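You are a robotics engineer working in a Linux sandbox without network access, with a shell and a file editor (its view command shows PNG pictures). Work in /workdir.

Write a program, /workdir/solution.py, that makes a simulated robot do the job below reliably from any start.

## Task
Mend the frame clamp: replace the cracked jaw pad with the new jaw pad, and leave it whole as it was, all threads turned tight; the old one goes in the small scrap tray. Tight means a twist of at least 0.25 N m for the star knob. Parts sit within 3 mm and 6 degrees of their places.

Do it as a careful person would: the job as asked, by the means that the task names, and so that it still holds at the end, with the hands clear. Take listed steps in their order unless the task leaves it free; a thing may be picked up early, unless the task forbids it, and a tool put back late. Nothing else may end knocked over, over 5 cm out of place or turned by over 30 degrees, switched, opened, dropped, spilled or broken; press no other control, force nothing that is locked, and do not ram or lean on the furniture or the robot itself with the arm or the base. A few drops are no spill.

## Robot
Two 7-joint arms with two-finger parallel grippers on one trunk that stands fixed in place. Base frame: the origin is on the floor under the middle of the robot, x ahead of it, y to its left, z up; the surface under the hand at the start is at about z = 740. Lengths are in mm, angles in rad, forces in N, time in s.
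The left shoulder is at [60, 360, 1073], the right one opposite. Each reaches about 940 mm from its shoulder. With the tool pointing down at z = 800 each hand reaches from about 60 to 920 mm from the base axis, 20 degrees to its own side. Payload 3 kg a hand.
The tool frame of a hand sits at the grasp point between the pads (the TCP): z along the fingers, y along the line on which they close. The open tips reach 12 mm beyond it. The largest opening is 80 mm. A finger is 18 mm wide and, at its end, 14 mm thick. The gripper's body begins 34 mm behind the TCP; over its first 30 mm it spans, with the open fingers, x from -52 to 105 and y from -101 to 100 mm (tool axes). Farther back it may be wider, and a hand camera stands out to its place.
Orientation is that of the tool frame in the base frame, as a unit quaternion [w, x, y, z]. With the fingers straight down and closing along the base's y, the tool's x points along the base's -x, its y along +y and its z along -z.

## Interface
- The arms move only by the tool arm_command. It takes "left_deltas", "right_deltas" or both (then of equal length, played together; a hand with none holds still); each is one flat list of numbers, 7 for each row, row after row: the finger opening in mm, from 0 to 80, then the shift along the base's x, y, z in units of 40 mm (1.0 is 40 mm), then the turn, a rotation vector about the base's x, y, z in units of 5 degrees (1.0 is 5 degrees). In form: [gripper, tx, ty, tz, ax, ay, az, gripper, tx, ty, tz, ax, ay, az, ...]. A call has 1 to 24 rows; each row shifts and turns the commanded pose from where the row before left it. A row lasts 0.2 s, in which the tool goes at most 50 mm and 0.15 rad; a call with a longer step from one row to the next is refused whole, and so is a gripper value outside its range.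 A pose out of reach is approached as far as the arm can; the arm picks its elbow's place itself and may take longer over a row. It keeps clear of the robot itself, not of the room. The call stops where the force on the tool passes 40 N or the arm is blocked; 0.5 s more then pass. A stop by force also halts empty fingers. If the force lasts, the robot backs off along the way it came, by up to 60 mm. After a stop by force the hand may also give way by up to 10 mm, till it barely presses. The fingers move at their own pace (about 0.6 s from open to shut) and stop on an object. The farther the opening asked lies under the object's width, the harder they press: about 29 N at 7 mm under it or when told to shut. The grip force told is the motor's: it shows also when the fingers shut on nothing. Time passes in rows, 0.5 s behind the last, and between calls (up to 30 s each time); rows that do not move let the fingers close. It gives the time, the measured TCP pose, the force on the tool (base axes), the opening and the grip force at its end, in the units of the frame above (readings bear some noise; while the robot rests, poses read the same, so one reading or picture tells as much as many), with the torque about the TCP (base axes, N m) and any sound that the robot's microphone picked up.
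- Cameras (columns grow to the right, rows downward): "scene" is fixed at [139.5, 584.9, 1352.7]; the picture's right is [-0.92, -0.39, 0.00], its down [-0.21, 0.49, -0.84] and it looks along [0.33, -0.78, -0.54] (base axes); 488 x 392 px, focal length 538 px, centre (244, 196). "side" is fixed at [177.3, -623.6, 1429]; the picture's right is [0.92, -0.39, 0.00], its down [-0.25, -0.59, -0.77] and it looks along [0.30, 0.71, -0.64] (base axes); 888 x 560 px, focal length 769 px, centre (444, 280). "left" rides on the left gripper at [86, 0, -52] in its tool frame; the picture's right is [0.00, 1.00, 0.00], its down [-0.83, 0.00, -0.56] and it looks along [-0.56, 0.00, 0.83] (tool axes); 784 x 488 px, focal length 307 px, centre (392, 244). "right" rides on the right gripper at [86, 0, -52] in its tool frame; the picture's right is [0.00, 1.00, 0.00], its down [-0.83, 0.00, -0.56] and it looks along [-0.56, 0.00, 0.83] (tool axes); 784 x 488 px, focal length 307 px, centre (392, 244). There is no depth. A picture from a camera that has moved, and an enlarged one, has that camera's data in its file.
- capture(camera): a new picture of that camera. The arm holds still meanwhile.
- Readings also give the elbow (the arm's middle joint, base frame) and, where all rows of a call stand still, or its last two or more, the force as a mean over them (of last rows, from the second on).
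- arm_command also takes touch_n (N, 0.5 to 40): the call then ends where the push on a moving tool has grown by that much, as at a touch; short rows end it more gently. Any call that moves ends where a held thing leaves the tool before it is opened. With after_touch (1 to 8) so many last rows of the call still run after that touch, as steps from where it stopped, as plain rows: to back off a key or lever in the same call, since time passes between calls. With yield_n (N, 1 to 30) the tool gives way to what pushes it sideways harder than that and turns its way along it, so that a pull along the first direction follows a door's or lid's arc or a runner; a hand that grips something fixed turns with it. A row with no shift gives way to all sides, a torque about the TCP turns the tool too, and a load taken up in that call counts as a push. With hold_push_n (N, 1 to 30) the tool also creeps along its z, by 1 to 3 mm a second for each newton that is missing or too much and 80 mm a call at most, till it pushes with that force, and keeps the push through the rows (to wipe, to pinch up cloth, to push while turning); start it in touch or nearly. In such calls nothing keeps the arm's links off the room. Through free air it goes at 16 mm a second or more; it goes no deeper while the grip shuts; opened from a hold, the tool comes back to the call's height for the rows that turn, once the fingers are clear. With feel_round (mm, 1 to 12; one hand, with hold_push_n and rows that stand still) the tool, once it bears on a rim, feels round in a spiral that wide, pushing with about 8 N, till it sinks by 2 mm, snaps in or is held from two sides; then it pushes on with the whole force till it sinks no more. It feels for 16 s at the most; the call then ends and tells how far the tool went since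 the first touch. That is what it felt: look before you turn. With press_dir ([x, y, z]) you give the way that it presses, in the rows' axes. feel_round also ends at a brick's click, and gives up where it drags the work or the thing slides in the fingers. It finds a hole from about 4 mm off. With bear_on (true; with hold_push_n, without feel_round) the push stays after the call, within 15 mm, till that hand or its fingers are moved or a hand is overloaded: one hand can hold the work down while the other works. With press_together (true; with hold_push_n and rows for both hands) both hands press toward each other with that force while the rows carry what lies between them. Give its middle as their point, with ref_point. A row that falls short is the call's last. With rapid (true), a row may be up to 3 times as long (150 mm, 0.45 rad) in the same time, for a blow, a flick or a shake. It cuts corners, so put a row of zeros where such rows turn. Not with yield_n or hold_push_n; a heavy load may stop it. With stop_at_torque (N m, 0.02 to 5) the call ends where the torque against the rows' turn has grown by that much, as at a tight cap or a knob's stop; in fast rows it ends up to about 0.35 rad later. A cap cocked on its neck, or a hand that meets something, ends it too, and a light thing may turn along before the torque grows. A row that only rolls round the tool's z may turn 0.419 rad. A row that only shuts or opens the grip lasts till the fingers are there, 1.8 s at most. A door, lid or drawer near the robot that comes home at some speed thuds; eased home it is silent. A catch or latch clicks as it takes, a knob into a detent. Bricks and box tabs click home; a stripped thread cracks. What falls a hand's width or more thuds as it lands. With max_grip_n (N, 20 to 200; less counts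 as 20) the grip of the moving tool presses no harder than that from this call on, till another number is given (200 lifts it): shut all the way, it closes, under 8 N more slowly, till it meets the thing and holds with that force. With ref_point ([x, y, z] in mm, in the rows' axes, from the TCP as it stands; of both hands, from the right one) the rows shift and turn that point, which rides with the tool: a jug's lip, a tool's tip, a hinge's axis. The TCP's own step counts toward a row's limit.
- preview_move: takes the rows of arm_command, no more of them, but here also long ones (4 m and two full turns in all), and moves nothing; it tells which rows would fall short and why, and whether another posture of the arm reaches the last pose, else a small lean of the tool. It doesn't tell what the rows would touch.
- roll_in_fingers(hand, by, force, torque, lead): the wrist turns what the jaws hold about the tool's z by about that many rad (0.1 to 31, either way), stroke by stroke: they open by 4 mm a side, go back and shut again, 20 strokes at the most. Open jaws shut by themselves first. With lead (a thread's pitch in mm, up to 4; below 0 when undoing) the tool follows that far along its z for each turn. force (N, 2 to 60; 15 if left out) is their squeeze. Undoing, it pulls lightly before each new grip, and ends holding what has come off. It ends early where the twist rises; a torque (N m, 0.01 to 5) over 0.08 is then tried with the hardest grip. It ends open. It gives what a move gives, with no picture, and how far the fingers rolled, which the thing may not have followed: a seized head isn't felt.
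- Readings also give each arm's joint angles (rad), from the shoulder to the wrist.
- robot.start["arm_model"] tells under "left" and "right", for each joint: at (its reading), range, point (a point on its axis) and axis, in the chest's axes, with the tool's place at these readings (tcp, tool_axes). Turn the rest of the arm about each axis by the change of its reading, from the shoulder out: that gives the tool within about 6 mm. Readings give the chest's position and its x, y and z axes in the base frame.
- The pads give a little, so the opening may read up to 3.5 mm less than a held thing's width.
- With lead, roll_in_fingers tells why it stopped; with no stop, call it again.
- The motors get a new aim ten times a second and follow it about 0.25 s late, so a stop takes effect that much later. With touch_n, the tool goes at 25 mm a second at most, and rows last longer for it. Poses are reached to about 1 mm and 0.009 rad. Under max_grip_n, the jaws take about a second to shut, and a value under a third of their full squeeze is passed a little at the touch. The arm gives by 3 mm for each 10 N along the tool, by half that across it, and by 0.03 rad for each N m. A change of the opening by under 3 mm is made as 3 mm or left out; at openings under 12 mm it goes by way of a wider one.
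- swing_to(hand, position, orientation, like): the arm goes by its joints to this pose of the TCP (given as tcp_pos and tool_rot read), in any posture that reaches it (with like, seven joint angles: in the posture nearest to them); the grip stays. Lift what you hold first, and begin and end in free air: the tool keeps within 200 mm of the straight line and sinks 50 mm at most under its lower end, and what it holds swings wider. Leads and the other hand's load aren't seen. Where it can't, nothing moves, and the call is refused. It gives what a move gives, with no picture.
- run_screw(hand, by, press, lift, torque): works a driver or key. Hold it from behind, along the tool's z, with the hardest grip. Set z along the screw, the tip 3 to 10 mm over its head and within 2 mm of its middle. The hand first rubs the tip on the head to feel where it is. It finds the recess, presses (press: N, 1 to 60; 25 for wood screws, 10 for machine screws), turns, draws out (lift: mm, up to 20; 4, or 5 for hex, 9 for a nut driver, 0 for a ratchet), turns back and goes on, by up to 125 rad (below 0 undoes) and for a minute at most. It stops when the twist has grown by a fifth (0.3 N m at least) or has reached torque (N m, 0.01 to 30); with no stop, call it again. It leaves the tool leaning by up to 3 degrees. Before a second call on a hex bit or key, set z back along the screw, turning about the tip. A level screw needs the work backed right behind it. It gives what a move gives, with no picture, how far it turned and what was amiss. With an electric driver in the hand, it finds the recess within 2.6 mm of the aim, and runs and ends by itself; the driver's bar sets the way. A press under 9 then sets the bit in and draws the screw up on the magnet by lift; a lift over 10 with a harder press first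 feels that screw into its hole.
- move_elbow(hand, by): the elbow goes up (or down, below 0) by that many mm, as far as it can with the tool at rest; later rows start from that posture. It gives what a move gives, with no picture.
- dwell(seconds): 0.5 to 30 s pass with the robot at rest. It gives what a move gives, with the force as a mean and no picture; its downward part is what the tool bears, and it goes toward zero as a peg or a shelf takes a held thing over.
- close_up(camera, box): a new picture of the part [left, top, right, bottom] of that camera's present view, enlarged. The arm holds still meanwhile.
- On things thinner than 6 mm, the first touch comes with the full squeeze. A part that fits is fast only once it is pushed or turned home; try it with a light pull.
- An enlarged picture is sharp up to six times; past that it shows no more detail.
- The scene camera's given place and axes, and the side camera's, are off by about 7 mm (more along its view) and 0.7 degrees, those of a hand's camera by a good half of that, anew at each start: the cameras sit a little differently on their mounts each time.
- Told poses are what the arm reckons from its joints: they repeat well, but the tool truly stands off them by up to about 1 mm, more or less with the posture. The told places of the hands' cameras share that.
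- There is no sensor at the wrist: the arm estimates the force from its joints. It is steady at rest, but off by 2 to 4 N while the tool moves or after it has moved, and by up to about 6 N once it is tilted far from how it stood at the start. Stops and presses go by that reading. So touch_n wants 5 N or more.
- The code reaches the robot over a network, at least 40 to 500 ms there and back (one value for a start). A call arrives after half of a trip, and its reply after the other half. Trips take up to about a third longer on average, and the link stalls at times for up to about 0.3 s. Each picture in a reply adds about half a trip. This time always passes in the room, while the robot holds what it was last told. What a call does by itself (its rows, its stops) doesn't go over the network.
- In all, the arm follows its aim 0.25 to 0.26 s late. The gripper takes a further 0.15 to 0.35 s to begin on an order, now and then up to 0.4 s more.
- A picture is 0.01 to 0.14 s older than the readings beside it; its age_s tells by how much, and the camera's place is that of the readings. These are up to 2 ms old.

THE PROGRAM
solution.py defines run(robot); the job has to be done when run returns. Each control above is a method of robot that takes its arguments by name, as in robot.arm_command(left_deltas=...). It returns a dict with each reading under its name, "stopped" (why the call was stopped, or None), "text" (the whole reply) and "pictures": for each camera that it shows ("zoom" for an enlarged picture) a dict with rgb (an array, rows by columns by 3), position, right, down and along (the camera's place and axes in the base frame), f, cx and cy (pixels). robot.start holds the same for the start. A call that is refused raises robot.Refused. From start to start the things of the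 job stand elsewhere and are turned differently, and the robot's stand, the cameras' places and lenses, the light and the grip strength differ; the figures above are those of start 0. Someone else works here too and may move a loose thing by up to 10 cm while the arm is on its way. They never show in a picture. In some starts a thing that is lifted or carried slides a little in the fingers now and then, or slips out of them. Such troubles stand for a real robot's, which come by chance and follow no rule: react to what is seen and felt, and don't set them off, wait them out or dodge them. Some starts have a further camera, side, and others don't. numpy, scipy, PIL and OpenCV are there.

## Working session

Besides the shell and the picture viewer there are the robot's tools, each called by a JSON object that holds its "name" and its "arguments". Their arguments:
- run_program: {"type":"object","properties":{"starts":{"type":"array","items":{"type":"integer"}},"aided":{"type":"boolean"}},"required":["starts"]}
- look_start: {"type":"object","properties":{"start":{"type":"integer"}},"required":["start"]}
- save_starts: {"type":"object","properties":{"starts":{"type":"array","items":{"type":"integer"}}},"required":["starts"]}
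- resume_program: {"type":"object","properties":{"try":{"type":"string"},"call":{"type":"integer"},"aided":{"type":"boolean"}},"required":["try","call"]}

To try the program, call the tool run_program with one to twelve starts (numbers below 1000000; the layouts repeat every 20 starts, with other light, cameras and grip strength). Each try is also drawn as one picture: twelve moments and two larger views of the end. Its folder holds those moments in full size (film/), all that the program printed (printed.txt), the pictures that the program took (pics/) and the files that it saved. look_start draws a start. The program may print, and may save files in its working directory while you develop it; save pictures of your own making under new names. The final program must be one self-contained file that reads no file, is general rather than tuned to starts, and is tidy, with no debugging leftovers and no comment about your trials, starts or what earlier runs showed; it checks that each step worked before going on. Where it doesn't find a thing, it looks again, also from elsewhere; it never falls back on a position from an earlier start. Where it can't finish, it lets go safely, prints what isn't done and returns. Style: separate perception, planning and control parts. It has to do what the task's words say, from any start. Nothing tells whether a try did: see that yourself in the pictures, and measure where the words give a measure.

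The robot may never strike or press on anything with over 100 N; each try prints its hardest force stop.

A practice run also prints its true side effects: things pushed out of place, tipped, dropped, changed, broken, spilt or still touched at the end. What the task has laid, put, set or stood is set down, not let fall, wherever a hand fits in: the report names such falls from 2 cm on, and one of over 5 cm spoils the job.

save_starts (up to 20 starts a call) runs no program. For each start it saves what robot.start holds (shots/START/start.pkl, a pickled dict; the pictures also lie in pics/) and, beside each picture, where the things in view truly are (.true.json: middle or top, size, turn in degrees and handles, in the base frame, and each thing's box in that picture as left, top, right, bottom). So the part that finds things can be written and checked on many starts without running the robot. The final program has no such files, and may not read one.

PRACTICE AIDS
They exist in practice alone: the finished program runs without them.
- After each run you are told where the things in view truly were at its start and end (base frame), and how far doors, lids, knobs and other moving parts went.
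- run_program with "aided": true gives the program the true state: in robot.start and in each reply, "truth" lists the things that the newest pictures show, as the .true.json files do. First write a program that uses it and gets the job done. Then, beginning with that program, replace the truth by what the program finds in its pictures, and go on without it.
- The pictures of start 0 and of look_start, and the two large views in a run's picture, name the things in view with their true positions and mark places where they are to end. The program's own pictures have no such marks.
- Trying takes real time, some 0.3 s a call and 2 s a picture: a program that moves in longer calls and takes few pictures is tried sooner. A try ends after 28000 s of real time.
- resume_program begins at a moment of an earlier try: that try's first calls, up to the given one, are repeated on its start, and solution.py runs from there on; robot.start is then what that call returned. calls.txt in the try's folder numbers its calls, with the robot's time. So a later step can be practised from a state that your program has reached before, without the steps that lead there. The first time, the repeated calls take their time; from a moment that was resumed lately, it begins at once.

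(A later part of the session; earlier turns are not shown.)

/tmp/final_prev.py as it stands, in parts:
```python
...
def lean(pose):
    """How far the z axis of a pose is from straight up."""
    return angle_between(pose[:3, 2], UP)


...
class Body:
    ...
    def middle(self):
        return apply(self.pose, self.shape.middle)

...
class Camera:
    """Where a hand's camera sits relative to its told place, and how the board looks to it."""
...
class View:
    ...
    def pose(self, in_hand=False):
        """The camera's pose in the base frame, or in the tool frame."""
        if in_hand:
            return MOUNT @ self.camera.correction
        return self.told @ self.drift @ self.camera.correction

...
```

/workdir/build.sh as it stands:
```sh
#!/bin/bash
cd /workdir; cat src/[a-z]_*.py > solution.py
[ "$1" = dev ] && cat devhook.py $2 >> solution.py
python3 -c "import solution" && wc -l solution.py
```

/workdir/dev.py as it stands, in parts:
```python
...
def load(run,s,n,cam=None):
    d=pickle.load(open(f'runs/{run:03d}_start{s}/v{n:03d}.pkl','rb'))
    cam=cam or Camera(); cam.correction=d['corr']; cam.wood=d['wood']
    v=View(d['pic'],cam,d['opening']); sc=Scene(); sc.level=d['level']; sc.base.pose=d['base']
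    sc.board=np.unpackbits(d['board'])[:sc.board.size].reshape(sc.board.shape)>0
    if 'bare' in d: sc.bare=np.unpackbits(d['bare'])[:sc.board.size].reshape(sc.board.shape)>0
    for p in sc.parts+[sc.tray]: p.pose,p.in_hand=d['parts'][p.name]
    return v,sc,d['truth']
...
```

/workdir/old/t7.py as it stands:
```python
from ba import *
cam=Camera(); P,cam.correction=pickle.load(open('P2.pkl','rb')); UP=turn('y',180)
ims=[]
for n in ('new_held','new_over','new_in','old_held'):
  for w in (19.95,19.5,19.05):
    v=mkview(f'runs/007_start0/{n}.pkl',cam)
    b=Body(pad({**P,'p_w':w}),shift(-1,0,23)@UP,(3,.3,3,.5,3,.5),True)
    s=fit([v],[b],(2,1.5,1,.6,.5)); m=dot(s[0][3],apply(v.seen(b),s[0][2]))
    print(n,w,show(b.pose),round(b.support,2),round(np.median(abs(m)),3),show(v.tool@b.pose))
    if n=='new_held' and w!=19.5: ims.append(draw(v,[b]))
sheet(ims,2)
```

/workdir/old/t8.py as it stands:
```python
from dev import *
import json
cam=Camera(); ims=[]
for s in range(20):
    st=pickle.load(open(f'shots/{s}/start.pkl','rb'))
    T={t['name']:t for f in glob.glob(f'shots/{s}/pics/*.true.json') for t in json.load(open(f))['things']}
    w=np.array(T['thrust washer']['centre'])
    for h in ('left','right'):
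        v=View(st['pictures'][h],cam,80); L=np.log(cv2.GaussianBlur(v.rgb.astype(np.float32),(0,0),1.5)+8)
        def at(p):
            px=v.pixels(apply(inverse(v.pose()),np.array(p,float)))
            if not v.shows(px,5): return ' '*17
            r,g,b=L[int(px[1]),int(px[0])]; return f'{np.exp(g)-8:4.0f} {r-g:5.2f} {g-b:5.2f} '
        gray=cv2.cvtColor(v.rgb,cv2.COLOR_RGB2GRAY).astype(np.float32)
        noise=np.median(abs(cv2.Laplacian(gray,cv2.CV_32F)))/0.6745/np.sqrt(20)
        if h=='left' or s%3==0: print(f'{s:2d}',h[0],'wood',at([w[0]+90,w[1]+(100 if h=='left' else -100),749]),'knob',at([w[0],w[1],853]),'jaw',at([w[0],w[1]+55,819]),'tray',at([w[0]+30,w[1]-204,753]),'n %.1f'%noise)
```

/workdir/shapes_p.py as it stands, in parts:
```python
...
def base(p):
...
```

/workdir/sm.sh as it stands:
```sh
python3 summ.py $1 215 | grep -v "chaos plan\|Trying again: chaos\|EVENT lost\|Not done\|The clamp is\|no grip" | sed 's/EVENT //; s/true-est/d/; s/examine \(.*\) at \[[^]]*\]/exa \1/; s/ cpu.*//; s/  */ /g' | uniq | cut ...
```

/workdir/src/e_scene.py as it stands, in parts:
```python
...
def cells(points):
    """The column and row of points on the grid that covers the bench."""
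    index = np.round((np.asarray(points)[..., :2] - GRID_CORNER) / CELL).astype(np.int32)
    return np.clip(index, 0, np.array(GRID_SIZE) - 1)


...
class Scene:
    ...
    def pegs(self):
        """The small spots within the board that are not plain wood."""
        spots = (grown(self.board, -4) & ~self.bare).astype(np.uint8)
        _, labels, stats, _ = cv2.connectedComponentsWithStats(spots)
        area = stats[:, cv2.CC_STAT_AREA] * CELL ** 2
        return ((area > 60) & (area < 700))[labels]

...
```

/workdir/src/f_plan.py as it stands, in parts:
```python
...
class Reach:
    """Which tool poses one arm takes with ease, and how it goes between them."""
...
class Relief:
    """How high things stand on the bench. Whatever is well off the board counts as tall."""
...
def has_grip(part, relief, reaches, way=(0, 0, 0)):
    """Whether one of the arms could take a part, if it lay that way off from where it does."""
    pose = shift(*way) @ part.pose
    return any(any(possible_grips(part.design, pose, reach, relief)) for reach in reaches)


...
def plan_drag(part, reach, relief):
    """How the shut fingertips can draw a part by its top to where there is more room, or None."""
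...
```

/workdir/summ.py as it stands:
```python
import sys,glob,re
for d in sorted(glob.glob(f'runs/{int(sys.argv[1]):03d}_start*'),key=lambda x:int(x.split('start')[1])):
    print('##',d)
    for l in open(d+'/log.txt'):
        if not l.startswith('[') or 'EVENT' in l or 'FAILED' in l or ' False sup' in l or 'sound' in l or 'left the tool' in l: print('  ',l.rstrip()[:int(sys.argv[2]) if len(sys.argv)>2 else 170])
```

```bash
cd /workdir; ./sm.sh 045 170 | head -150
```

```text
## runs/045_start22
 [142] chaos drop star knob at [519.75 -63.18 924.97] tilt 46
 [145] landed star knob [466.0, -135.0, 763.0] t180 yaw -120.0
 [159] v26-29 exa star knob True [ 463.56 -132.61 761.77] yaw 114.4 lean 179.8 | d [ 2.44 -2.39 1.23] yaw -120.0 tilt 180
 [311] chaos drop thrust washer at [ 544.71 -143.81 898.67] tilt 0
 [315] landed thrust washer [545.0, -144.0, 752.0] t0 yaw -90.0
 [331] v55-58 exa thrust washer True [ 544.54 -143.6 751.6 ] yaw -158.5 lean 0.2 | d [ 0.46 -0.4 0.4 ] yaw -90.0 tilt 0
 [331] room ['star knob', 'thrust washer']
 [439] room ['star knob', 'thrust washer']
 [473] room ['star knob', 'thrust washer']
 [500] room ['star knob', 'thrust washer']
 [526] room ['star knob', 'thrust washer']
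 [553] room ['star knob', 'thrust washer']
 [580] room ['star knob', 'thrust washer']
 [607] room ['star knob', 'thrust washer']
 Stopping: no hand can take the thrust washer where it lies.
## runs/045_start28
 [175] chaos drop thrust washer at [452.07 13.97 911.15] tilt 59
 [179] landed thrust washer [381.0, 39.0, 752.0] t180 yaw 125.0
 [195] v28-31 exa thrust washer True [382.15 38.7 751.23] yaw 36.9 lean 0.4 | d [-1.15 0.3 0.77] yaw 125.0 tilt 180
 [264] chaos drop new jaw pad at [486.47 177.55 860.31] tilt 0
 [268] landed new jaw pad [487.0, 181.0, 768.0] t11 yaw -109.0
 [286] v43-46 exa new jaw pad True [488.18 180.55 768.32] yaw 71.2 lean 10.4 | d [-1.18 0.45 -0.32] yaw -109.0 tilt 11
 [330] slide new jaw pad [-0.2 -0.01 4.88] [ 0.18 0.45 -0.06]
 [554] posture c313 left [ 2.5 0.4 -2.1 2.2 0.4 1.2 0.3] elbow [ 31. 247. 1378.] p [479.2, 99.2, 1089.7]
 [560] swing [ 0.1 -0.2 0.4 2.2 0.1 1.1 0.5]
## runs/045_start32
 [149] v22 held star knob FAILED [0.22]
 Trying again: the star knob is not seen between the fingers.
 [169] v24-27 exa star knob True [539.65 -80.42 846.98] yaw 143.2 lean 0.4 | d [ 1.35 -2.58 -0.98] yaw 17.0 tilt 0
 [260] chaos drop upper jaw at [545.61 8.74 913.89] tilt 33
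 [264] landed clamp upper jaw [489.0, 58.0, 772.0] t128 yaw -98.0
 [281] v40-43 exa upper jaw True [489.08 58.01 771.78] yaw 82.2 lean 128.4 | d [-0.08 -0.01 0.22] yaw -98.0 tilt 128
 [328] slide cracked jaw pad [-0.03 0.01 6.55] [-0.05 0.92 0.11]
 [337] drag left [455.06 125.29 792.12] tilt 0 way [-48.3 12.94 0. ]
 [352] room ['new jaw pad']
 [368] v50-53 exa new jaw pad True [452.08 128.44 763.8 ] yaw 103.4 lean 0.3 | d [-0.08 0.56 0.2 ] yaw 103.0 tilt 0
 [368] drag left [452.12 128.36 791.16] tilt 0 way [-48.3 12.94 0. ]
 [386] new jaw pad [452.0, 129.0, 764.0] t0 -> [427.0, 136.0, 764.0] t0 yaw 102.0
 [386] clamp upper jaw [488.0, 59.0, 771.0] t132 -> [479.0, 61.0, 758.0] t180 yaw -102.0
 [391] room ['new jaw pad']
 [403] posture c189 left [ 1.5 -0.4 -1.1 2.7 -0.6 0.7 -0.4] elbow [ 132. 449. 1379.] p [416.3, 171.8, 930.2]
 [407] v56-59 exa new jaw pad True [426.92 135.43 763.83] yaw -77.7 lean 0.4 | d [0.08 0.57 0.17] yaw 102.0 tilt 0
 [423] swing [ 0.4 -0.2 0.2 2.2 0. 1.1 0.5]
 [440] chaos drop new jaw pad at [509.43 16.47 895.41] tilt 52
 [444] landed new jaw pad [476.0, -25.0, 779.0] t104 yaw 115.0
 [464] v63-66 exa new jaw pad True [475.88 -24.98 778.54] yaw 115.0 lean 104.2 | d [ 0.12 -0.02 0.46] yaw 115.0 tilt 104
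 [537] v71-74 exa new jaw pad True [ 416.19 -252.97 769.39] yaw -101.1 lean 89.8 | d [-1.19 0.97 -0.39] yaw 79.0 tilt 90
 [591] v79-82 exa new jaw pad True [ 394.12 -260.56 764.63] yaw 90.0 lean 0.6 | d [-1.12 0.56 -0.63] yaw 90.0 tilt 0
 [614] slide new jaw pad [ 0.91 -0.06 4.62] [-0.01 0.75 0.12]
 [624] drag left [481.63 52.47 806.8 ] tilt 0 way [25. 43.3 0. ]
 [629] v88 confirm upper jaw False sup [0.31] like -1.00 None
 [629] room ['upper jaw']
 [646] v90-93 exa upper jaw True [479.76 60.84 758.18] yaw 77.7 lean 179.7 | d [ 0.24 0.16 -0.18] yaw -102.0 tilt 180
## runs/045_start35
 [226] chaos drop new jaw pad at [572.19 260.29 898.77] tilt 68
 [230] landed new jaw pad [578.0, 301.0, 764.0] t180 yaw 81.0
 [247] v40-43 exa new jaw pad True [578.68 301.48 763.58] yaw 81.5 lean 179.0 | d [-0.68 -0.48 0.42] yaw 81.0 tilt 180
 [289] posture c172 left [-0.7 -0.2 1.2 2.4 0.3 0.9 -0.1] elbow [ 78. 274. 1388.] p [489.8, 129.5, 1000.3]
 [315] posture c184 left [-1.4 0.3 1.9 2.4 -0.4 0.9 0.4] elbow [ 150. 409. 1383.] p [490.2, 130.1, 1000.7]
 [318] posture c185 left [-2.4 1. 2.2 2.5 -0.8 1.5 0.3] elbow [ -74. 580. 1275.] p [399.8, 500.7, 1091.4]
 [327] slide new jaw pad [ 3.06 -0.04 -2.13] [-0.17 1.38 -0.16]
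 [344] posture c196 left [-0.6 0.8 1.2 2.3 -1.1 0.8 -0. ] elbow [ 303. 446. 1273.] p [489.6, 83.0, 840.3]
 [354] posture c203 left [-0.7 0.9 1.1 1.9 -1. 1. -0.6] elbow [ 319. 478. 1234.] p [640.7, 174.2, 862.2]
 [363] posture c210 left [-0.7 0.9 1.1 1.9 -1. 1. -0.7] elbow [ 318. 476. 1236.] p [640.2, 173.7, 861.1]
 [374] posture c219 left [-0.6 0.9 1.1 1.9 -1. 1.1 -0.6] elbow [ 326. 456. 1237.] p [640.5, 134.2, 881.4]
 [386] posture c227 left [-0.6 0.9 1.1 1.9 -1. 1.1 -0.6] elbow [ 326. 453. 1238.] p [640.5, 134.6, 881.3]
 [390] posture c229 left [-1.4 0.4 2. 2.2 -0.4 1.2 0.9] elbow [ 153. 442. 1375.] p [479.6, 99.7, 1090.4]
 [393] swing [ 0. -0.2 0.5 2.2 0.1 1.1 0.5]
 [432] chaos drop star knob at [606.95 129.32 950.84] tilt 30
 [436] landed star knob [560.0, 119.0, 763.0] t180 yaw -72.0
 [451] v72-75 exa star knob True [560.59 117.82 762.49] yaw -53.7 lean 179.7 | d [-0.59 1.18 0.51] yaw -72.0 tilt 180
## runs/045_start36
 [179] chaos drop upper jaw at [599.65 210.41 913.3 ] tilt 52
 [183] landed clamp upper jaw [598.0, 155.0, 773.0] t14 yaw -88.0
 [199] v32-35 exa upper jaw True [598.88 155.51 773.46] yaw 91.8 lean 13.9 | d [-0.88 -0.51 -0.46] yaw -88.0 tilt 14
 [286] chaos drop new jaw pad at [467.72 106.71 850.28] tilt 35
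 [289] landed new jaw pad [516.0, 125.0, 769.0] t90 yaw -84.0
 [306] v47-50 exa new jaw pad True [515.99 124.8 768.8 ] yaw 96.3 lean 90.0 | d [0.01 0.2 0.2 ] yaw -84.0 tilt 90
 [306] new jaw pad [516.0, 125.0, 769.0] t90 -> [456.0, 129.0, 769.0] t90 yaw -86.0
 [320] v51 confirm new jaw pad False sup [0.09] like -1.00 None
 [333] v53-56 exa new jaw pad True [456.36 129.67 768.79] yaw 94.3 lean 90.1 | d [-0.36 -0.67 0.21] yaw -86.0 tilt 90
 [360] posture c195 left [ 1.9 0.8 -1.3 2.7 -1. -0.4 1.8] elbow [ 63. 113. 1287.] p [415.6, 121.0, 825.0]
 [368] posture c200 left [ 1.9 0.5 -1.3 2.8 -0.7 -0.3 1.4] elbow [ 71. 166. 1336.] p [415.1, 120.6, 847.0]
 [371] posture c201 left [ 2.5 0.4 -2. 2.2 0.4 1.2 0.2] elbow [ 26. 236. 1373.] p [479.0, 99.3, 1089.8]
 [376] swing [ 0.2 -0.2 0.4 2.2 0.1 1.1 0.5]
 [389] v61-64 exa new jaw pad True [417.26 120.58 763.93] yaw 90.0 lean 0.3 | d [-0.26 -0.58 0.07] yaw -90.0 tilt 0
## runs/045_start37
 [182] chaos drop upper jaw at [588.15 -24.93 878.82] tilt 0
 [185] landed clamp upper jaw [595.0, -13.0, 808.0] t2 yaw -88.0
 [201] v32-35 exa upper jaw True [595.25 -13.96 808.86] yaw 91.4 lean 1.9 | d [-0.25 0.96 -0.86] yaw -88.0 tilt 2
 [376] chaos drop star knob at [589.1 -86.25 916.67] tilt 0
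 [380] landed star knob [444.0, -108.0, 763.0] t0 yaw 138.0
 [394] v65-68 exa star knob True [ 442.75 -110.93 763.22] yaw -95.7 lean 0.2 | d [ 1.25 2.93 -0.22] yaw 138.0 tilt 0
 [435] v73 clamp rise 5.0 of 9.0
## runs/045_start38
 [228] chaos drop new jaw pad at [528.22 124.89 860.24] tilt 0
 [231] landed new jaw pad [527.0, 127.0, 777.0] t35 yaw -124.0
 [248] v40-43 exa new jaw pad True [526.68 126.73 776.1 ] yaw -123.5 lean 34.7 | d [0.32 0.27 0.9 ] yaw -124.0 tilt 35
 [383] posture c226 left [ 2.4 0.6 -1.5 2.7 0.1 0. 0.9] elbow [ -5. 177. 1335.] p [454.2, 40.9, 949.3]
 [383] chaos drop star knob at [454.58 40.94 949.49] tilt 40
 [386] landed star knob [395.0, 49.0, 763.0] t180 yaw -172.0
 [389] posture c231 left [ 2.5 0.4 -2. 2.2 0.4 1.2 0.3] elbow [ 32. 247. 1378.] p [480.0, 99.4, 1089.9]
 [394] swing [ 0.2 -0.2 0.3 2.2 0.1 1.1 0.5]
 [407] v66-69 exa star knob True [394.97 52.33 762.31] yaw 62.0 lean 179.8 | d [ 0.03 -3.33 0.69] yaw -172.0 tilt 180
 [538] star knob [449.0, -17.0, 763.0] t0 -> [447.0, -66.0, 767.0] t21 yaw 175.0
 [543] star knob [447.0, -66.0, 767.0] t21 -> [448.0, -66.0, 765.0] t14 yaw 174.0
 [543] v80 confirm star knob False sup [0.11] like -1.00 None
 [543] star knob [448.0, -66.0, 765.0] t14 -> [446.0, -63.0, 763.0] t0 yaw 172.0
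 [556] v82-85 exa star knob True [444.58 -62.96 762.89] yaw 153.5 lean 0.1 | d [ 1.42 -0.04 0.11] yaw 172.0 tilt 0
## runs/045_start47
 [192] chaos drop upper jaw at [456.09 10.11 878.29] tilt 1
 [196] landed clamp upper jaw [390.0, 14.0, 758.0] t180 yaw -83.0
 [213] v32-35 exa upper jaw True [389.83 14.31 758.4 ] yaw 96.6 lean 179.9 | d [ 0.17 -0.31 -0.4 ] yaw -83.0 tilt 180
 [249] chaos drop cracked jaw pad at [ 504.8 -106.38 845.27] tilt 0
 [253] landed cracked jaw pad [568.0, -120.0, 764.0] t180 yaw -92.0
 [271] v39-42 exa cracked jaw pad True [ 567.2 -119.73 764.27] yaw 88.0 lean 179.8 | d [ 0.8 -0.27 -0.27] yaw -92.0 tilt 180
 [437] v62-65 exa upper jaw True [ 364.99 -270.27 758.38] yaw -179.8 lean 0.3 | d [ 0.01 0.27 -0.38] yaw 0.0 tilt 0
```

```bash
cd /workdir && grep -h "heavy\|clamp rise\|free " runs/045_start*/log.txt | sed 's/^\[[0-9]*\] *//' | grep -v "^free" | cut -c1-50 | paste - - - - | head -40; echo; grep -n "not seen between" -B14 -A8 runs/045_start32/log.txt | cut -c1-230
```

```text
heavy False F -0.9 rise 7.91	v23 clamp rise 0.0 of 9.0	heavy False F 0.4 rise -49.27	heavy False F -3.0 rise -49.27
heavy False F 0.8 rise -49.28	heavy False F -2.3 rise 7.80	v21 clamp rise 0.0 of 9.0	heavy False F -2.6 rise -76.00
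heavy False F -3.2 rise -75.99	heavy False F -2.5 rise -75.99	heavy True F -9.7 rise -1.00	heavy False F -1.5 rise 7.91
v21 clamp rise 0.0 of 9.0	heavy False F -0.9 rise 7.22	v29 clamp rise 0.0 of 9.0	heavy False F -0.6 rise -76.00
heavy False F -1.0 rise -76.00	heavy False F -0.1 rise -76.00	heavy True F -5.2 rise -1.00	heavy False F -1.4 rise 7.85
v21 clamp rise 0.0 of 9.0	heavy False F -2.2 rise -76.00	heavy False F -2.8 rise -76.00	heavy False F -1.9 rise -75.99
heavy True F -7.5 rise -1.00	heavy False F 0.5 rise 7.81	v21 clamp rise 0.0 of 9.0	heavy False F -0.7 rise -76.00
heavy False F -2.2 rise -76.00	heavy False F -0.9 rise -76.00	heavy False F -1.7 rise -75.99	heavy True F -5.9 rise -1.00
heavy False F -1.4 rise 7.80	v21 clamp rise 0.0 of 9.0	heavy False F 2.7 rise -76.00	heavy False F -0.4 rise -76.00
heavy False F -1.2 rise -76.00	heavy False F -0.7 rise -75.99	heavy False F -4.8 rise -1.00	EVENT v73 clamp rise 5.0 of 9.0
heavy False F -0.7 rise 7.92	v21 clamp rise 0.0 of 9.0	heavy False F -0.1 rise -76.00	heavy False F -2.8 rise -76.00
heavy False F -1.0 rise -75.99	heavy False F -2.1 rise -76.00	heavy True F -7.0 rise -1.00	heavy False F 0.0 rise 7.75
v21 clamp rise 0.0 of 9.0	heavy False F 2.5 rise -76.00	heavy False F -0.2 rise -76.00	heavy False F 1.0 rise -76.00
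heavy True F -5.6 rise -1.00			

9-[50]   v12 confirm star knob True sup [0.88] like 0.97 [540.3  -79.27 839.82] yaw 108.1 lean 0.0 | true-est [-1.3  -1.73 -0.82] yaw -90.0 tilt 0
10-[56]   lower to [540.2  -82.75 843.82] yaw -198 tilt 0.0 short 0.60 off [-1.24 -0.89] F [0.7 0.  0.2]
11-[65]   v13 confirm star knob True sup [0.96] like 0.94 [542.17 -81.11 840.68] yaw -0.0 lean 0.0 | true-est [-2.17  1.11 -0.68] yaw 162.0 tilt 0
12-[75]   v14 confirm star knob True sup [0.95] like 0.95 [540.13 -82.5  841.55] yaw -108.9 lean 0.0 | true-est [ 0.87  0.5  -0.55] yaw 53.0 tilt 0
13-[86]   v15 confirm star knob True sup [0.95] like 0.94 [539.03 -79.88 842.43] yaw 143.8 lean 0.0 | true-est [-1.03 -2.12 -0.43] yaw -54.0 tilt 0
14-[96]   v16 confirm star knob True sup [0.95] like 0.95 [541.64 -79.77 843.31] yaw 35.3 lean 0.0 | true-est [-2.64 -0.23 -1.31] yaw -163.0 tilt 0
15-[107]   v17 confirm star knob True sup [0.95] like 0.94 [542.11 -82.47 844.18] yaw -72.5 lean 0.0 | true-est [-0.11  0.47 -1.18] yaw 89.0 tilt 0
16-[117]   v18 confirm star knob True sup [0.95] like 0.95 [539.88 -81.3  845.05] yaw 179.0 lean 0.0 | true-est [ 0.12 -1.7  -1.05] yaw -19.0 tilt 0
17-[128]   v19 confirm star knob True sup [0.95] like 0.94 [541.46 -79.43 845.93] yaw 71.6 lean 0.0 | true-est [-2.46 -1.57 -0.93] yaw -127.0 tilt 0
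18-[138]   v20 confirm star knob True sup [0.95] like 0.95 [542.59 -82.14 846.8 ] yaw -36.6 lean 0.0 | true-est [-1.59  1.14 -0.8 ] yaw 125.0 tilt 0
19-[146]   heavy False F -1.5 rise 7.91
20-[147]   v21 clamp rise 0.0 of 9.0
21-[147]   free True z 862.6 F [ 0.4 -0.2 -0.9]
22-[149]   v22 held star knob FAILED [0.22]
23:Trying again: the star knob is not seen between the fingers.
24-[151] == recover (after call 84)
25-[153] == search star knob (after call 86)
26-[169] EVENT v24-27 examine star knob at [552.31 -85.49 763.76] True [539.65 -80.42 846.98] yaw 143.2 lean 0.4 | true-est [ 1.35 -2.58 -0.98] yaw 17.0 tilt 0 cpu 23.7
27-[169] == unscrew (after call 95)
28-[194]   v28 base 0.75 [540.96 -80.89 749.76] 90.72
29-[194]   v28 confirm star knob True sup [0.87] like 0.97 [539.55 -80.01 846.98] yaw 143.1 lean 0.0 | true-est [ 1.45 -2.99 -0.98] yaw 17.0 tilt 0
30-[200]   lower to [541.52 -79.11 850.98] yaw -199 tilt 0.0 short 0.71 off [-0.21  0.03] F [0.4 0.1 1.2]
31-[203]   heavy False F -0.9 rise 7.22
```

```bash
cd /workdir && python3 -c "
import cv2,numpy as np
from dev import *
ims=[cv2.imread(f'runs/045_start32/o{n:03d}.jpg') for n in (20,22)]+[cv2.imread('runs/045_start22/'+f) for f in ('o055.jpg',)]
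import glob
ims.append(cv2.imread(sorted(glob.glob('runs/045_start22/film/*.png'))[-1]))
ims=[cv2.resize(i,(600,int(600*i.shape[0]/i.shape[1]))) for i in ims]
H=max(i.shape[0] for i in ims); ims=[np.pad(i,((0,H-i.shape[0]),(0,0),(0,0))) for i in ims]
cv2.imwrite('v/a.png',np.vstack([np.hstack(ims[:2]),np.hstack(ims[2:])]))
"; grep -n "stop=" runs/045_start32/log.txt | grep -v "touch_n\|stop_at" | cut -c1-250; sed -n '/^\[331\]/,/^\[50[0-9]\]/p' runs/045_start22/log.txt | cut -c1-190 | head -70; sed -n '/^def what_hems_in/,$p' src/f_plan.py
```

```text
[331] EVENT v55-58 examine thrust washer at [ 538.93 -148.36  752.05] True [ 544.54 -143.6   751.6 ] yaw -158.5 lean 0.2 | true-est [ 0.46 -0.4   0.4 ] yaw -90.0 tilt 0 cpu 4.8
[331] == take thrust washer seat (after call 198)
[331] EVENT no grip
[331] == take thrust washer seat (after call 198)
[331] EVENT no grip
[331] == make_room thrust washer (after call 198)
[331] EVENT room ['star knob', 'thrust washer']
[331] == take star knob board (after call 198)
[331]   grip left [ 465.97 -135.12  762.47] yaw -120 tilt 0 open 62 cost 3.3 cpu 6.3
[373]   v62 confirm star knob True sup [0.67] like 0.90 [ 463.14 -132.91  761.8 ] yaw 114.8 lean 179.8 | true-est [ 2.86 -2.09  1.2 ] yaw -120.0 tilt 180
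[373]   grip left [ 465.56 -135.41  762.47] yaw -119 tilt 0 open 62 cost 3.1 cpu 7.3
[385]   lower to [ 465.56 -135.41  762.47] yaw -119 tilt 0.0 short 0.23 off [ 0.08 -0.87] F [0.8 1.1 1.2]
[387]   v63 held star knob sup [0.71] w 45.5 change [ 1.21  0.28 -1.44] rot [ 0.27 -0.25 -0.67] [ 464.63 -132.36  763.23] yaw 115.6 lean 179.5 | true-est [ 1.37 -2.64 -0.23] yaw -118.0 tilt 
[389] == put star knob board (after call 215)
[389]   put plan board->None cpu 2.1
[389] == turn_over star knob (after call 215)
[394]   v64 held star knob sup [0.77] w 45.5 change [ 2.14  0.07 -1.37] rot [ 0.18 -0.03 -0.08] [ 486.24  126.98 1001.42] yaw -144.8 lean 179.4 | true-est [1.76 2.02 0.58] yaw -19.0 tilt 180
[405]   v65 held star knob sup [0.71] w 45.5 change [ 2.46  0.01 -1.46] rot [-0.08  0.06 -0.17] [487.71   0.16 982.87] yaw 180.0 lean 89.6 | true-est [ 1.29 -1.16 -2.87] yaw 0.0 tilt 90
[411]   v66 held star knob sup [0.8] w 45.8 change [-0.02 -0.04  0.98] rot [-0.19  0.37 -0.08] [489.99  -0.57 983.38] yaw -179.4 lean 90.0 | true-est [ 1.01 -0.43 -2.38] yaw 0.0 tilt 90
[427] == put star knob board (after call 232)
[427]   put plan board->board [ 482.06 -118.85  768.24] tilt 0 part tilt 0 cpu 0.2
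[431]   v67 held star knob sup [0.93] w 45.8 change [-0.04  0.   -0.01] rot [0.02 0.06 0.14] [ 480.69 -120.07  805.63] yaw -120.2 lean 0.2 | true-est [2.31 1.07 0.37] yaw 114.0 tilt 0
[431]   put plan board->board [ 482.07 -118.85  768.19] tilt 0 part tilt 0 cpu 0.2
[436]    c236 {'touch_n': 7.0} p=[482.5, -119.8, 767.7] w=45.8 F=[-1.0, 0.7, 1.8] T=[0.18, 0.04, -0.06] stop=row 15 (right force on the tool changed by as mu 
[436]   lower to [ 482.07 -118.85  768.19] yaw 42 tilt 0.4 short -0.31 off [ 0.61 -0.9 ] F [-1.   0.7  1.8]
[439]   v68 confirm star knob True sup [0.86] like 0.94 [ 479.3  -120.08  762.71] yaw -119.8 lean 0.6 | true-est [2.7  2.08 0.29] yaw 114.0 tilt 0
[439] == take thrust washer seat (after call 239)
[439] EVENT no grip
[439] == make_room thrust washer (after call 239)
[439] EVENT room ['star knob', 'thrust washer']
[439] == take star knob board (after call 239)
[439]   grip left [ 479.13 -120.38  767.06] yaw -30 tilt 0 open 62 cost 2.1 cpu 0.5
[455]   v69 confirm star knob True sup [0.91] like 0.93 [ 480.41 -119.33  763.05] yaw -119.8 lean 0.0 | true-est [ 1.59  1.33 -0.05] yaw 114.0 tilt 0
[455]   grip left [ 480.23 -119.64  767.05] yaw -30 tilt 0 open 62 cost 2.0 cpu 0.6
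[460]   lower to [ 480.23 -119.64  767.05] yaw -30 tilt 0.0 short 0.99 off [ 0.15 -0.67] F [ 1.3  0.  -0.2]
[462]   v70 held star knob sup [0.88] w 46.0 change [ 0.3  -0.11 -0.02] rot [0.47 0.17 0.17] [ 479.87 -119.65  763.07] yaw -120.0 lean 0.4 | true-est [ 2.13  1.65 -0.07] yaw 114.0 tilt 0
[464] == put star knob board (after call 247)
[464]   put plan board->board [480.29 -79.73 768.04] tilt 1 part tilt 0 cpu 0.2
[466]   v71 held star knob sup [0.9] w 46.0 change [-0.01 -0.03 -0.03] rot [0.17 0.01 0.4 ] [480.17 -80.12 806.48] yaw -120.5 lean 0.2 | true-est [ 2.83  1.12 -0.48] yaw 114.0 tilt 0
[466]   put plan board->board [480.27 -79.69 768.03] tilt 1 part tilt 0 cpu 0.2
[471]    c251 {'touch_n': 7.0} p=[480.7, -80.6, 768.2] w=46.0 F=[1.0, 0.1, 0.1] T=[-0.04, 0.08, -0.06] stop=row 15 (left force on the tool changed by as muc 
[471]   lower to [480.27 -79.69 768.03] yaw -29 tilt 0.7 short 0.19 off [ 0.18 -0.63] F [1.  0.1 0.1]
[473]   v72 confirm star knob True sup [0.93] like 0.93 [479.84 -79.98 763.01] yaw -120.0 lean 0.0 | true-est [ 2.16  1.98 -0.01] yaw 114.0 tilt 0
[473] == take thrust washer seat (after call 254)
[473] EVENT no grip
[473] == make_room thrust washer (after call 254)
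[473] EVENT room ['star knob', 'thrust washer']
[473] == take star knob board (after call 254)
[473]   grip left [479.67 -80.28 767.06] yaw -30 tilt 0 open 62 cost 1.9 cpu 0.5
[482]   v73 confirm star knob True sup [0.93] like 0.93 [479.78 -79.95 763.04] yaw -119.9 lean 0.0 | true-est [ 2.22  1.95 -0.04] yaw 114.0 tilt 0
[482]   grip left [479.6  -80.25 767.04] yaw -30 tilt 0 open 62 cost 1.9 cpu 0.5
[488]   lower to [479.6  -80.25 767.04] yaw -30 tilt 0.0 short -0.41 off [0.32 0.22] F [2.1 0.4 1.5]
[489]   v74 held star knob sup [0.88] w 46.0 change [ 0.08 -0.08  0.06] rot [0.08 0.07 0.08] [479.86 -79.65 762.98] yaw -120.0 lean 0.1 | true-est [2.14 1.65 0.02] yaw 114.0 tilt 0
[491] == put star knob board (after call 261)
[491]   put plan board->board [479.96 -79.54 766.75] tilt 0 part tilt 0 cpu 0.2
[492]   v75 held star knob sup [0.89] w 46.0 change [-0.19  0.03  0.1 ] rot [0.02 0.   0.15] [479.74 -79.61 804.76] yaw -120.2 lean 0.1 | true-est [2.26 1.61 0.24] yaw 114.0 tilt 0
[492]   put plan board->board [479.87 -79.52 766.79] tilt 0 part tilt 0 cpu 0.2
[498]    c265 {'touch_n': 7.0} p=[480.2, -79.9, 766.7] w=46.0 F=[1.0, 1.9, 0.7] T=[-0.17, 0.01, -0.03] stop=row 15 (left force on the tool changed by as muc 
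[498]   lower to [479.87 -79.52 766.79] yaw -30 tilt 0.2 short -0.05 off [ 0.02 -0.13] F [1.  1.9 0.7]
[500]   v76 confirm star knob True sup [0.92] like 0.93 [479.73 -79.32 762.94] yaw -120.1 lean 0.1 | true-est [2.27 1.32 0.06] yaw 114.0 tilt 0
def what_hems_in(scene, part, reaches):
    """The parts to be moved, in their order, before this one can be gripped or else dragged."""
    def can_move(group):
        return not set(group) & set(scene.to_move) and all(
            has_grip(other, Relief(scene, *group[:index + 1]), reaches)
            for index, other in enumerate(group))

    others = [other for other in scene.parts[:0:-1] if other is not part]
    stacked = [other for other in others if scene.on_clamp(other)]
    loose = sorted(set(others) - set(stacked), key=lambda other: gap_xy(other.pose, part.pose))
    groups = [[], *([other] for other in loose), *itertools.accumulate([top] for top in stacked)]
    for is_free, group in itertools.product((has_grip, can_drag), filter(can_move, groups)):
        if is_free(part, Relief(scene, part, *group), reaches):
            return group
    return []


def seat_goals(scene, part):
    relief = Relief(scene, part)
    if part is scene.knob:
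        poses = [scene.seat(part) @ shift(z=THREAD_LENGTH) @ spin for spin in spins(12)]
        return Goals("seat", np.array(poses), np.zeros(len(poses)), relief, 12.0)
    poses = [scene.seat(part) @ spin @ way
             for spin in spins(part.design.period) for way in part.right_ways]
    return Goals("seat", np.array(poses), np.zeros(len(poses)), relief, 25.0)


def tray_goals(scene, part):
    poses, costs = [], []
    for face, spin in itertools.product(FACES, spins(15)):
        pose = lying(part.shape, spin @ face, (0, 0, TRAY_FLOOR))
        room = np.array([43.0, 32.0]) - np.abs(apply(pose, part.shape.points)[:, :2]).max(0)
        for place in lattice([-1, 0, 1], [-1, 0, 1]) * np.clip(room, 0, None):
            poses.append(scene.tray.pose @ shift(*place) @ pose)
            costs.append(np.linalg.norm(place) / 15)
    return Goals("tray", np.array(poses), np.array(costs), Relief(scene, part))


def parking_goals(scene, part, kind, stances):
    """Places for a part in these stances on plain board, clear of all things and near the clamp.

    The hand can get at them also when the clamp has been put together.
    """
    relief = Relief(scene, part, with_whole_clamp=True)
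    room = distances(~relief.taken)
    free = (distances(scene.bare) > 10) & (room > 30)
    stud = scene.base.pose[:3, 3]
    places = stud + lattice(np.arange(-190, 31, 20), steps(260, 20), [0])
    places = places[on_grid(free, places)]
    rim = part.shape.points[::7]
    solid = np.concatenate([rim + share * (part.shape.middle - rim) for share in (0, 0.35, 0.7)])
    poses, costs = [np.zeros((0, 4, 4))], [np.zeros(0)]
    for spin, stance in itertools.product(spins(15), stances):
        pose = lying(part.shape, spin @ stance, np.zeros(3))
        spots = places[on_grid(free, places[:, None] + apply(pose, solid)).all(1)]
        poses.append(np.repeat(pose[None], len(spots), 0))
        poses[-1][:, :3, 3] += spots
        askew = abs(wrap(heading(pose) - heading(scene.base.pose), part.design.period))
        cramped = np.maximum(100 - on_grid(room, spots), 0) * (kind == "tumble")
        costs.append(np.linalg.norm(spots - stud, axis=1) / 100 + askew / 50 + cramped / 15
                     + part.tilt_at(stance) / 6)
    return Goals(kind, np.concatenate(poses), np.concatenate(costs), relief)


def goal_choices(scene, part, pose, kind):
    """Where a part that is now at this pose is to go, then the goals to fall back on."""
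    if kind == "seat" and part.tilt_at(pose) < 12:
        yield seat_goals(scene, part)
    if kind == "tray" and scene.tray.pose is not None:
        yield tray_goals(scene, part)
    yield parking_goals(scene, part, "board", part.right_ways)
    better = [way for way in part.design.stances if part.tilt_at(way) < part.tilt_at(pose) - 12]
    yield parking_goals(scene, part, "tumble", better)
    if part.tilt_at(pose) < 135:
        yield parking_goals(scene, part, "tumble", [pose])


def next_errand(scene):
    """The part to be dealt with next and where it is to go, or None when all are in place."""
    stack = [scene.new_pad, scene.jaw, scene.washer, scene.knob]
    done = list(itertools.takewhile(lambda part: scene.is_fitted(part) and not part.fell, stack))
    to_fit = stack[len(done):]
    to_scrap = [] if scene.is_scrapped() and not scene.old_pad.fell else [scene.old_pad]
    in_the_way = sorted((part for part in scene.parts if part not in done and scene.on_clamp(part)),
                        key=lambda part: -part.middle[2])
    held = [part for part in scene.parts if part.in_hand]
    queue = held + scene.to_move + in_the_way + to_scrap + to_fit
    if not queue:
        return None
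    part = queue[0]
    if part is scene.old_pad:
        return part, "tray"
    is_next = to_fit[:1] == [part] and in_the_way in ([], [part])
    return part, "seat" if is_next and scene.to_move in ([], [part]) else "board"


def frame_box(points, margin):
    """The part of a hand camera's picture that holds these points of its frame."""
    depth = np.maximum(points[:, 2:], 30.0)
    pixels = HAND_PICTURE / 2 + HAND_FOCAL * points[:, :2] / depth
    low = np.clip((pixels - HAND_FOCAL * margin / depth).min(0), 0, HAND_PICTURE)
    high = np.clip((pixels + HAND_FOCAL * margin / depth).max(0), 0, HAND_PICTURE)
    size = HAND_PICTURE * np.clip(((high - low) / HAND_PICTURE).max(), 1 / 5, 1)
    corner = np.clip((low + high - size) / 2, 0, HAND_PICTURE - size)
    return [int(round(value)) for value in (*corner, *(corner + size))]


def viewpoint(target, distance, yaw):
    """The upright tool pose at which the hand's camera looks at a point from that far."""
    tool = turn("z", yaw) @ DOWN
    return shift(*(np.asarray(target) - apply(tool @ MOUNT, (0, 0, distance)))) @ tool


def helix(start, axis_point, degrees, lead, step):
    """Poses that roll the tool about an upright axis, rising by `lead` for each turn."""
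    count = max(1, int(np.ceil(abs(degrees) / step)))
    return [shift(z=lead * angle / 360) @ about(axis_point, turn("z", angle)) @ start
            for angle in degrees * np.arange(1, count + 1) / count]


def knob_grip(knob, reach, way):
    """The grip on the knob from which the wrist can turn farthest that way (1 undoes)."""
    grips = [Grip(pinch_pose(knob, pinch, side), pinch, 66.0, 0.0)
             for pinch in KNOB.pinches if not pinch.makeshift for side in (1, -1)]
    return min((grip for grip in grips if abs(reach.wrist_turn(grip.tool)) < reach.WRIST_PLAY),
               key=lambda grip: way * reach.wrist_turn(grip.tool))


def wound_back(tool, axis_point, reach):
    """The pose turned about an upright axis till all the wrist's play is left for tightening."""
    return about(axis_point, turn("z", reach.WRIST_PLAY - 4 - reach.wrist_turn(tool))) @ tool
```

View /workdir/v/a.png

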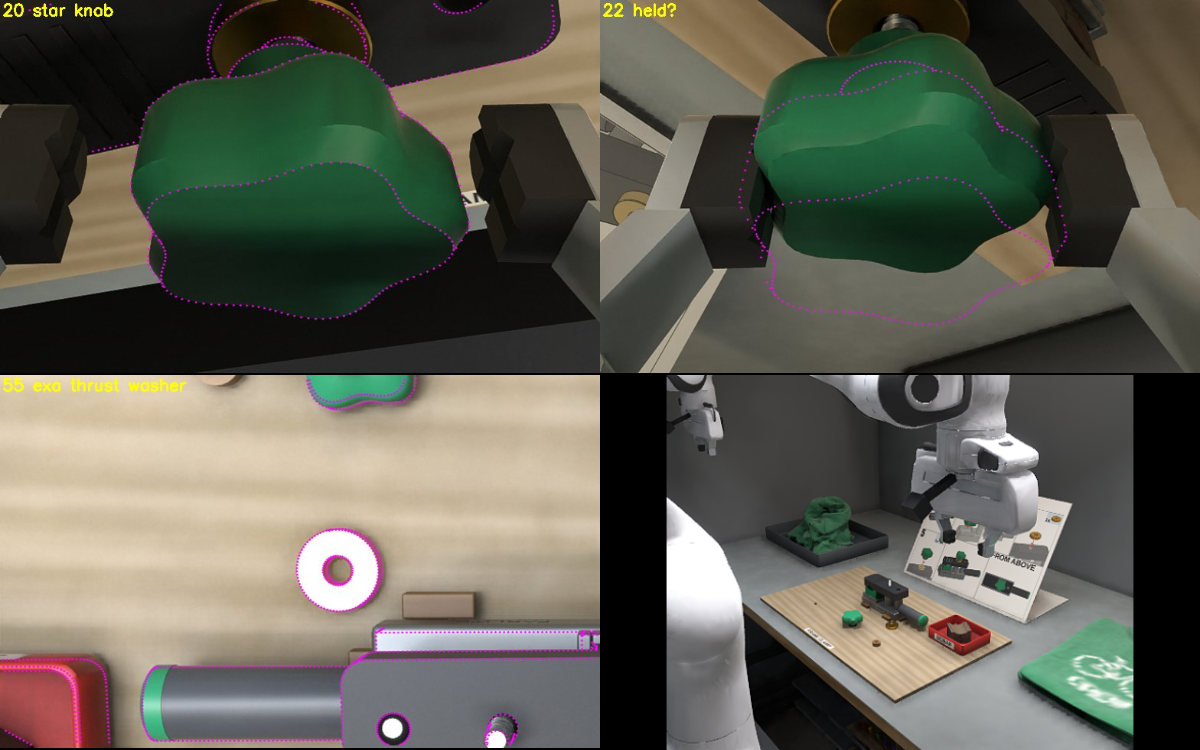

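```bash
cd /workdir && cat t7.py | head -40; cat t8.py | head -60; ls runs/045_start22/v0[67]*.pkl | tail -3; grep -n "stop=" runs/045_start32/log.txt | grep -iv "as muc\|as mu \|torque" | cut -c1-250
```

```text
from dev import *
def state(run,s,n0,name,count=4):
    f=f'/tmp/st_{run}_{s}_{n0}.pkl'
    cam=Camera(); L=[load(run,s,n,cam) for n in range(n0,n0+count)]
    views=[l[0] for l in L]; sc=L[-1][1]; tr=L[-1][2]
    p=getattr(sc,name); t=[x for k,x in tr.items() if p.name in k][0]
    if not os.path.exists(f):
        p.pose=None; sc.examine(views,p,np.array(t['centre'])); pickle.dump(p.pose,open(f,'wb'))
    p.pose=pickle.load(open(f,'rb')); return sc,p
CASES=[(27,22,63,'knob'),(27,24,110,'knob'),(27,23,93,'washer'),(27,26,54,'washer')]
if __name__=='__main__':
  for a in CASES:
    sc,p=state(*a); rel=Relief(sc,p); print(a,p.middle,'top dir',p.pose[:3,2])
    for side in ('left','right'):
        G=list(possible_grips(p.design,p.pose,Reach(side),rel)); print(' ',side,len(G),[(round(Reach(side).yaw(g.tool)),round(180-lean(g.tool)),g.pinch.width) for g in sorted(G,key=lambda g:g.cost)[:8]])
  m=np.dstack([sc.bare*255,sc.board*255,np.clip((rel.heights-740)*2.5,0,255)]).astype(np.uint8)[180:450,40:330]
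  cv2.imwrite('v/a.png',cv2.resize(m,None,fx=2.5,fy=2.5,interpolation=0))
from t4 import *
from multiprocessing import Pool
cases=[('knob','y',180),('knob','y',-47),('knob','y',-90),('knob','y',0),('washer','x',0),('washer','x',0),('washer','x',90),('jaw','x',0),('jaw','x',90),('jaw','x',180),('new_pad','x',0),('new_pad','x',90),('new_pad','y',90),('new_pad','x',180),('old_pad','x',90),('old_pad','x',0)]
def one(k):
    rng=np.random.default_rng(k); name,ax,an=cases[k%len(cases)]
    s=int(rng.integers(1,13)); J=make(s); S=J.scene; p=getattr(S,name)
    play(J,{'knob':8,'washer':8,'jaw':8,'new_pad':4,'old_pad':3}[name])
    if name in('washer','jaw'): S.knob.pose=lying(KNOB.shape,np.eye(4),S.base.pose[:3,3]+(-10,140,0))
    if name=='jaw': S.washer.pose=lying(WASHER.shape,np.eye(4),S.base.pose[:3,3]+(-100,0,0))
    p.pose=None; rel=Relief(S)
    while True:
        pl=S.base.pose[:3,3]+(rng.uniform(-100,100),rng.uniform(-200,160),0)
        P=lying(p.shape,turn('z',rng.uniform(0,360))@turn(ax,an),pl); pts=apply(P,p.shape.points)
        if not on_grid(rel.taken,pts).any() and on_grid(S.board,pts).all(): break
    p.pose=P; t0=time.time(); o=play(J,5)
    return f"{k} {name} {ax}{an} s{s} {(pl[:2]-S.base.pose[:2,3]).round()} {o[:130]} {time.time()-t0:.0f}s"
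if __name__=='__main__':
    with Pool(int(sys.argv[3]) if len(sys.argv)>3 else 4) as P:
        R=P.map(one,range(int(sys.argv[1]),int(sys.argv[2])),1)
    print(len(R),'drag',sum('DRAG' in r for r in R)); print('\n'.join(r for r in R if 'STUCK' in r or r.count('DRAG')>1 or not('>seat' in r or '>tray' in r)))
runs/045_start22/v077.pkl
runs/045_start22/v078.pkl
runs/045_start22/v079.pkl
99:[350]    c167 {'touch_n': 14} p=[440.4, 129.9, 790.2] w=0.0 F=[0.1, 1.0, -0.2] T=[-0.09, 0.06, 0.05] stop=row 6 (left force on the tool passed its limit a stops so far: 1, the hardest at 40 N
```

```bash
cd /workdir && cat t4.py | head -70; sed -n 92,103p runs/045_start32/log.txt | cut -c1-220; cat > /tmp/q.py <<'EOF'
from dev import *
v,sc,tr=load(45,22,76,Camera())
p=sc.washer; R=[Reach('left'),Reach('right')]
print({x.name:x.middle.round() for x in sc.parts}, sc.base.pose[:3,3])
for g in ([],[sc.knob],[sc.jaw],[sc.jaw,sc.new_pad],[sc.knob,sc.jaw]):
    rel=Relief(sc,p,*g); print([x.name for x in g],has_grip(p,rel,R),[(d.way.round(),round(180-lean(d.tool))) if d else None for d in (plan_drag(p,r,rel) for r in R)])
rel=Relief(sc,p)
m=np.dstack([sc.bare*255,sc.pegs()*255,np.clip((rel.heights-740)*2.5,0,255)]).astype(np.uint8)[200:400,100:300]
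c=cells(p.points)-(100,200); m[c[:,1],c[:,0]]=(255,255,255)
cv2.imwrite('v/a.png',cv2.resize(m,None,fx=4,fy=4,interpolation=0))
EOF
./build.sh >/dev/null; PYTHONPATH=.:$PYTHONPATH python3 /tmp/q.py
```

```text
from dev import *
np.set_printoptions(suppress=True,precision=1)
class FakeRobot:
    start={f'{s}_{k}':v for s in('left','right') for k,v in dict(tool_rot=[0,0,1,0],tcp_pos=[500,0,900],force=[0,0,0],torque=[0,0,0],grip_width=80,**{'joint angles':[0]*7}).items()}
def make(s):
    V,tr=data(s); J=Job(FakeRobot()); S=J.scene; v=V['survey']; p,v.camera.correction,_=pickle.load(open(f'runs/010_start{s}/fit.pkl','rb')); S.assume_whole(p)
    S.learn_wood(v); S.map_board(v)
    S.tray.pose=shift(*tr['small scrap tray']['centre'][:2],S.level)@turn('z',90); t=tr['new jaw pad']; S.new_pad.pose=shift(*t['centre'][:2],S.level)@turn('z',t['yaw'])
    return J
def play(J,n=14):
    S=J.scene; o=''
    for h in J.hands: h.calibrated=True
    for i in range(n):
        e=next_errand(S)
        if e is None: break
        part,kind=e
        h,g=J.choose_grip(part,kind)
        if g is None:
            oth=what_hems_in(S,part,[x.reach for x in J.hands]); S.to_move=list(dict.fromkeys([*oth,part,*S.to_move]))
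            if oth: o+=' ROOM'+str([x.name for x in oth]); continue
            rel=Relief(S,part); h,d=J.cheapest(lambda hand:plan_drag(part,hand.reach,rel))
            if d is None: o+=' STUCK '+part.name; break
            o+=f" DRAG{h.side[0]}/t{180-lean(d.tool):.0f}{d.way[:2].round()}"; part.pose=shift(*d.way)@part.pose; continue
        J.hand=h; h.aim=g.tool; J.pinch=g.pinch; J.taken_as=part.pose; part.pose=inverse(g.tool)@part.pose; part.in_hand=True
        o+=f" {part.name.split()[-1 if 'pad' not in part.name else 0]}{'R' if h.reach.sign<0 else ''}{'m' if g.pinch.makeshift else ''}"+(f"/t{180-lean(g.tool):.0f}" if lean(g.tool)<179 else '')
        k,put=J.choose_put(part,kind)
        if k is None:
            hv=J.plan_passing(part); J.hand=J.other(h); J.pinch=hv.pinch; J.taken_as=hv.giving@part.pose; part.pose=inverse(hv.taking)@J.taken_as; J.hand.aim=J.hand.reach.before_facing(); o+='>OVER'
            k,put=J.choose_put(part,kind)
        part.pose=put.tool@part.pose; part.in_hand=False; part.fell=False; S.to_move=[x for x in S.to_move if x is not part]
        o+=f">{k}"+(f"/t{180-lean(put.tool):.0f}" if lean(put.tool)<179 else '')
        if k=='tumble':
            o+=f"[{part.tilt:.0f}]"
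            if not(part.tilt>70 or part is S.knob and part.tilt>30): part.pose=lying(part.shape,turn('z',heading(part.pose)),(*part.middle[:2],S.level))
    return o
if __name__=='__main__':
    for s in range(1,13):
        t0=time.time(); print(s,play(make(s)),'%.0fs'%(time.time()-t0),flush=True)
[337] EVENT no grip
[337] == make_room new jaw pad (after call 162)
[337] == draw_out new jaw pad (after call 162)
[337] EVENT drag left [455.06 125.29 792.12] tilt 0 way [-48.3   12.94   0.  ]
[342]   v48 confirm new jaw pad True sup [0.83] like 0.97 [455.48 127.65 764.27] yaw 102.1 lean 1.2 | true-est [-0.48  0.35 -0.27] yaw 102.0 tilt 0
[347]    c165 {'touch_n': 7.0} p=[455.0, 125.1, 790.6] w=0.0 F=[0.5, 1.9, 1.5] T=[-0.13, 0.23, -0.06] stop=row 19 (left force on the tool changed by as muc 
[347]   lower to [455.06 125.29 792.12] yaw -75 tilt 0.0 short -1.46 off [ 0.06 -0.73] F [0.5 1.9 1.5]
[350]    c167 {'touch_n': 14} p=[440.4, 129.9, 790.2] w=0.0 F=[0.1, 1.0, -0.2] T=[-0.09, 0.06, 0.05] stop=row 6 (left force on the tool passed its limit a stops so far: 1, the hardest at 40 N
[352] EVENT room ['new jaw pad']
[352] == search new jaw pad (after call 168)
[368] EVENT v50-53 examine new jaw pad at [452.09 128.12 764.76] True [452.08 128.44 763.8 ] yaw 103.4 lean 0.3 | true-est [-0.08  0.56  0.2 ] yaw 103.0 tilt 0 cpu 7.0
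[368] == take new jaw pad seat (after call 177)
{'cracked jaw pad': array([ 619., -285.,  768.]), 'new jaw pad': array([589., -28., 784.]), 'upper jaw': array([589., -65., 810.]), 'thrust washer': array([ 545., -144.,  752.]), 'star knob': array([480., -79., 763.])} [589.68 -79.06 749.06]
[] False [None, None]
['star knob'] False [(array([-60.,  60.,   0.]), 35), (array([-60.,  60.,   0.]), 35)]
['upper jaw'] False [None, None]
['upper jaw', 'new jaw pad'] False [None, None]
['star knob', 'upper jaw'] False [(array([-60.,  60.,   0.]), 35), (array([-60.,  60.,   0.]), 35)]
```

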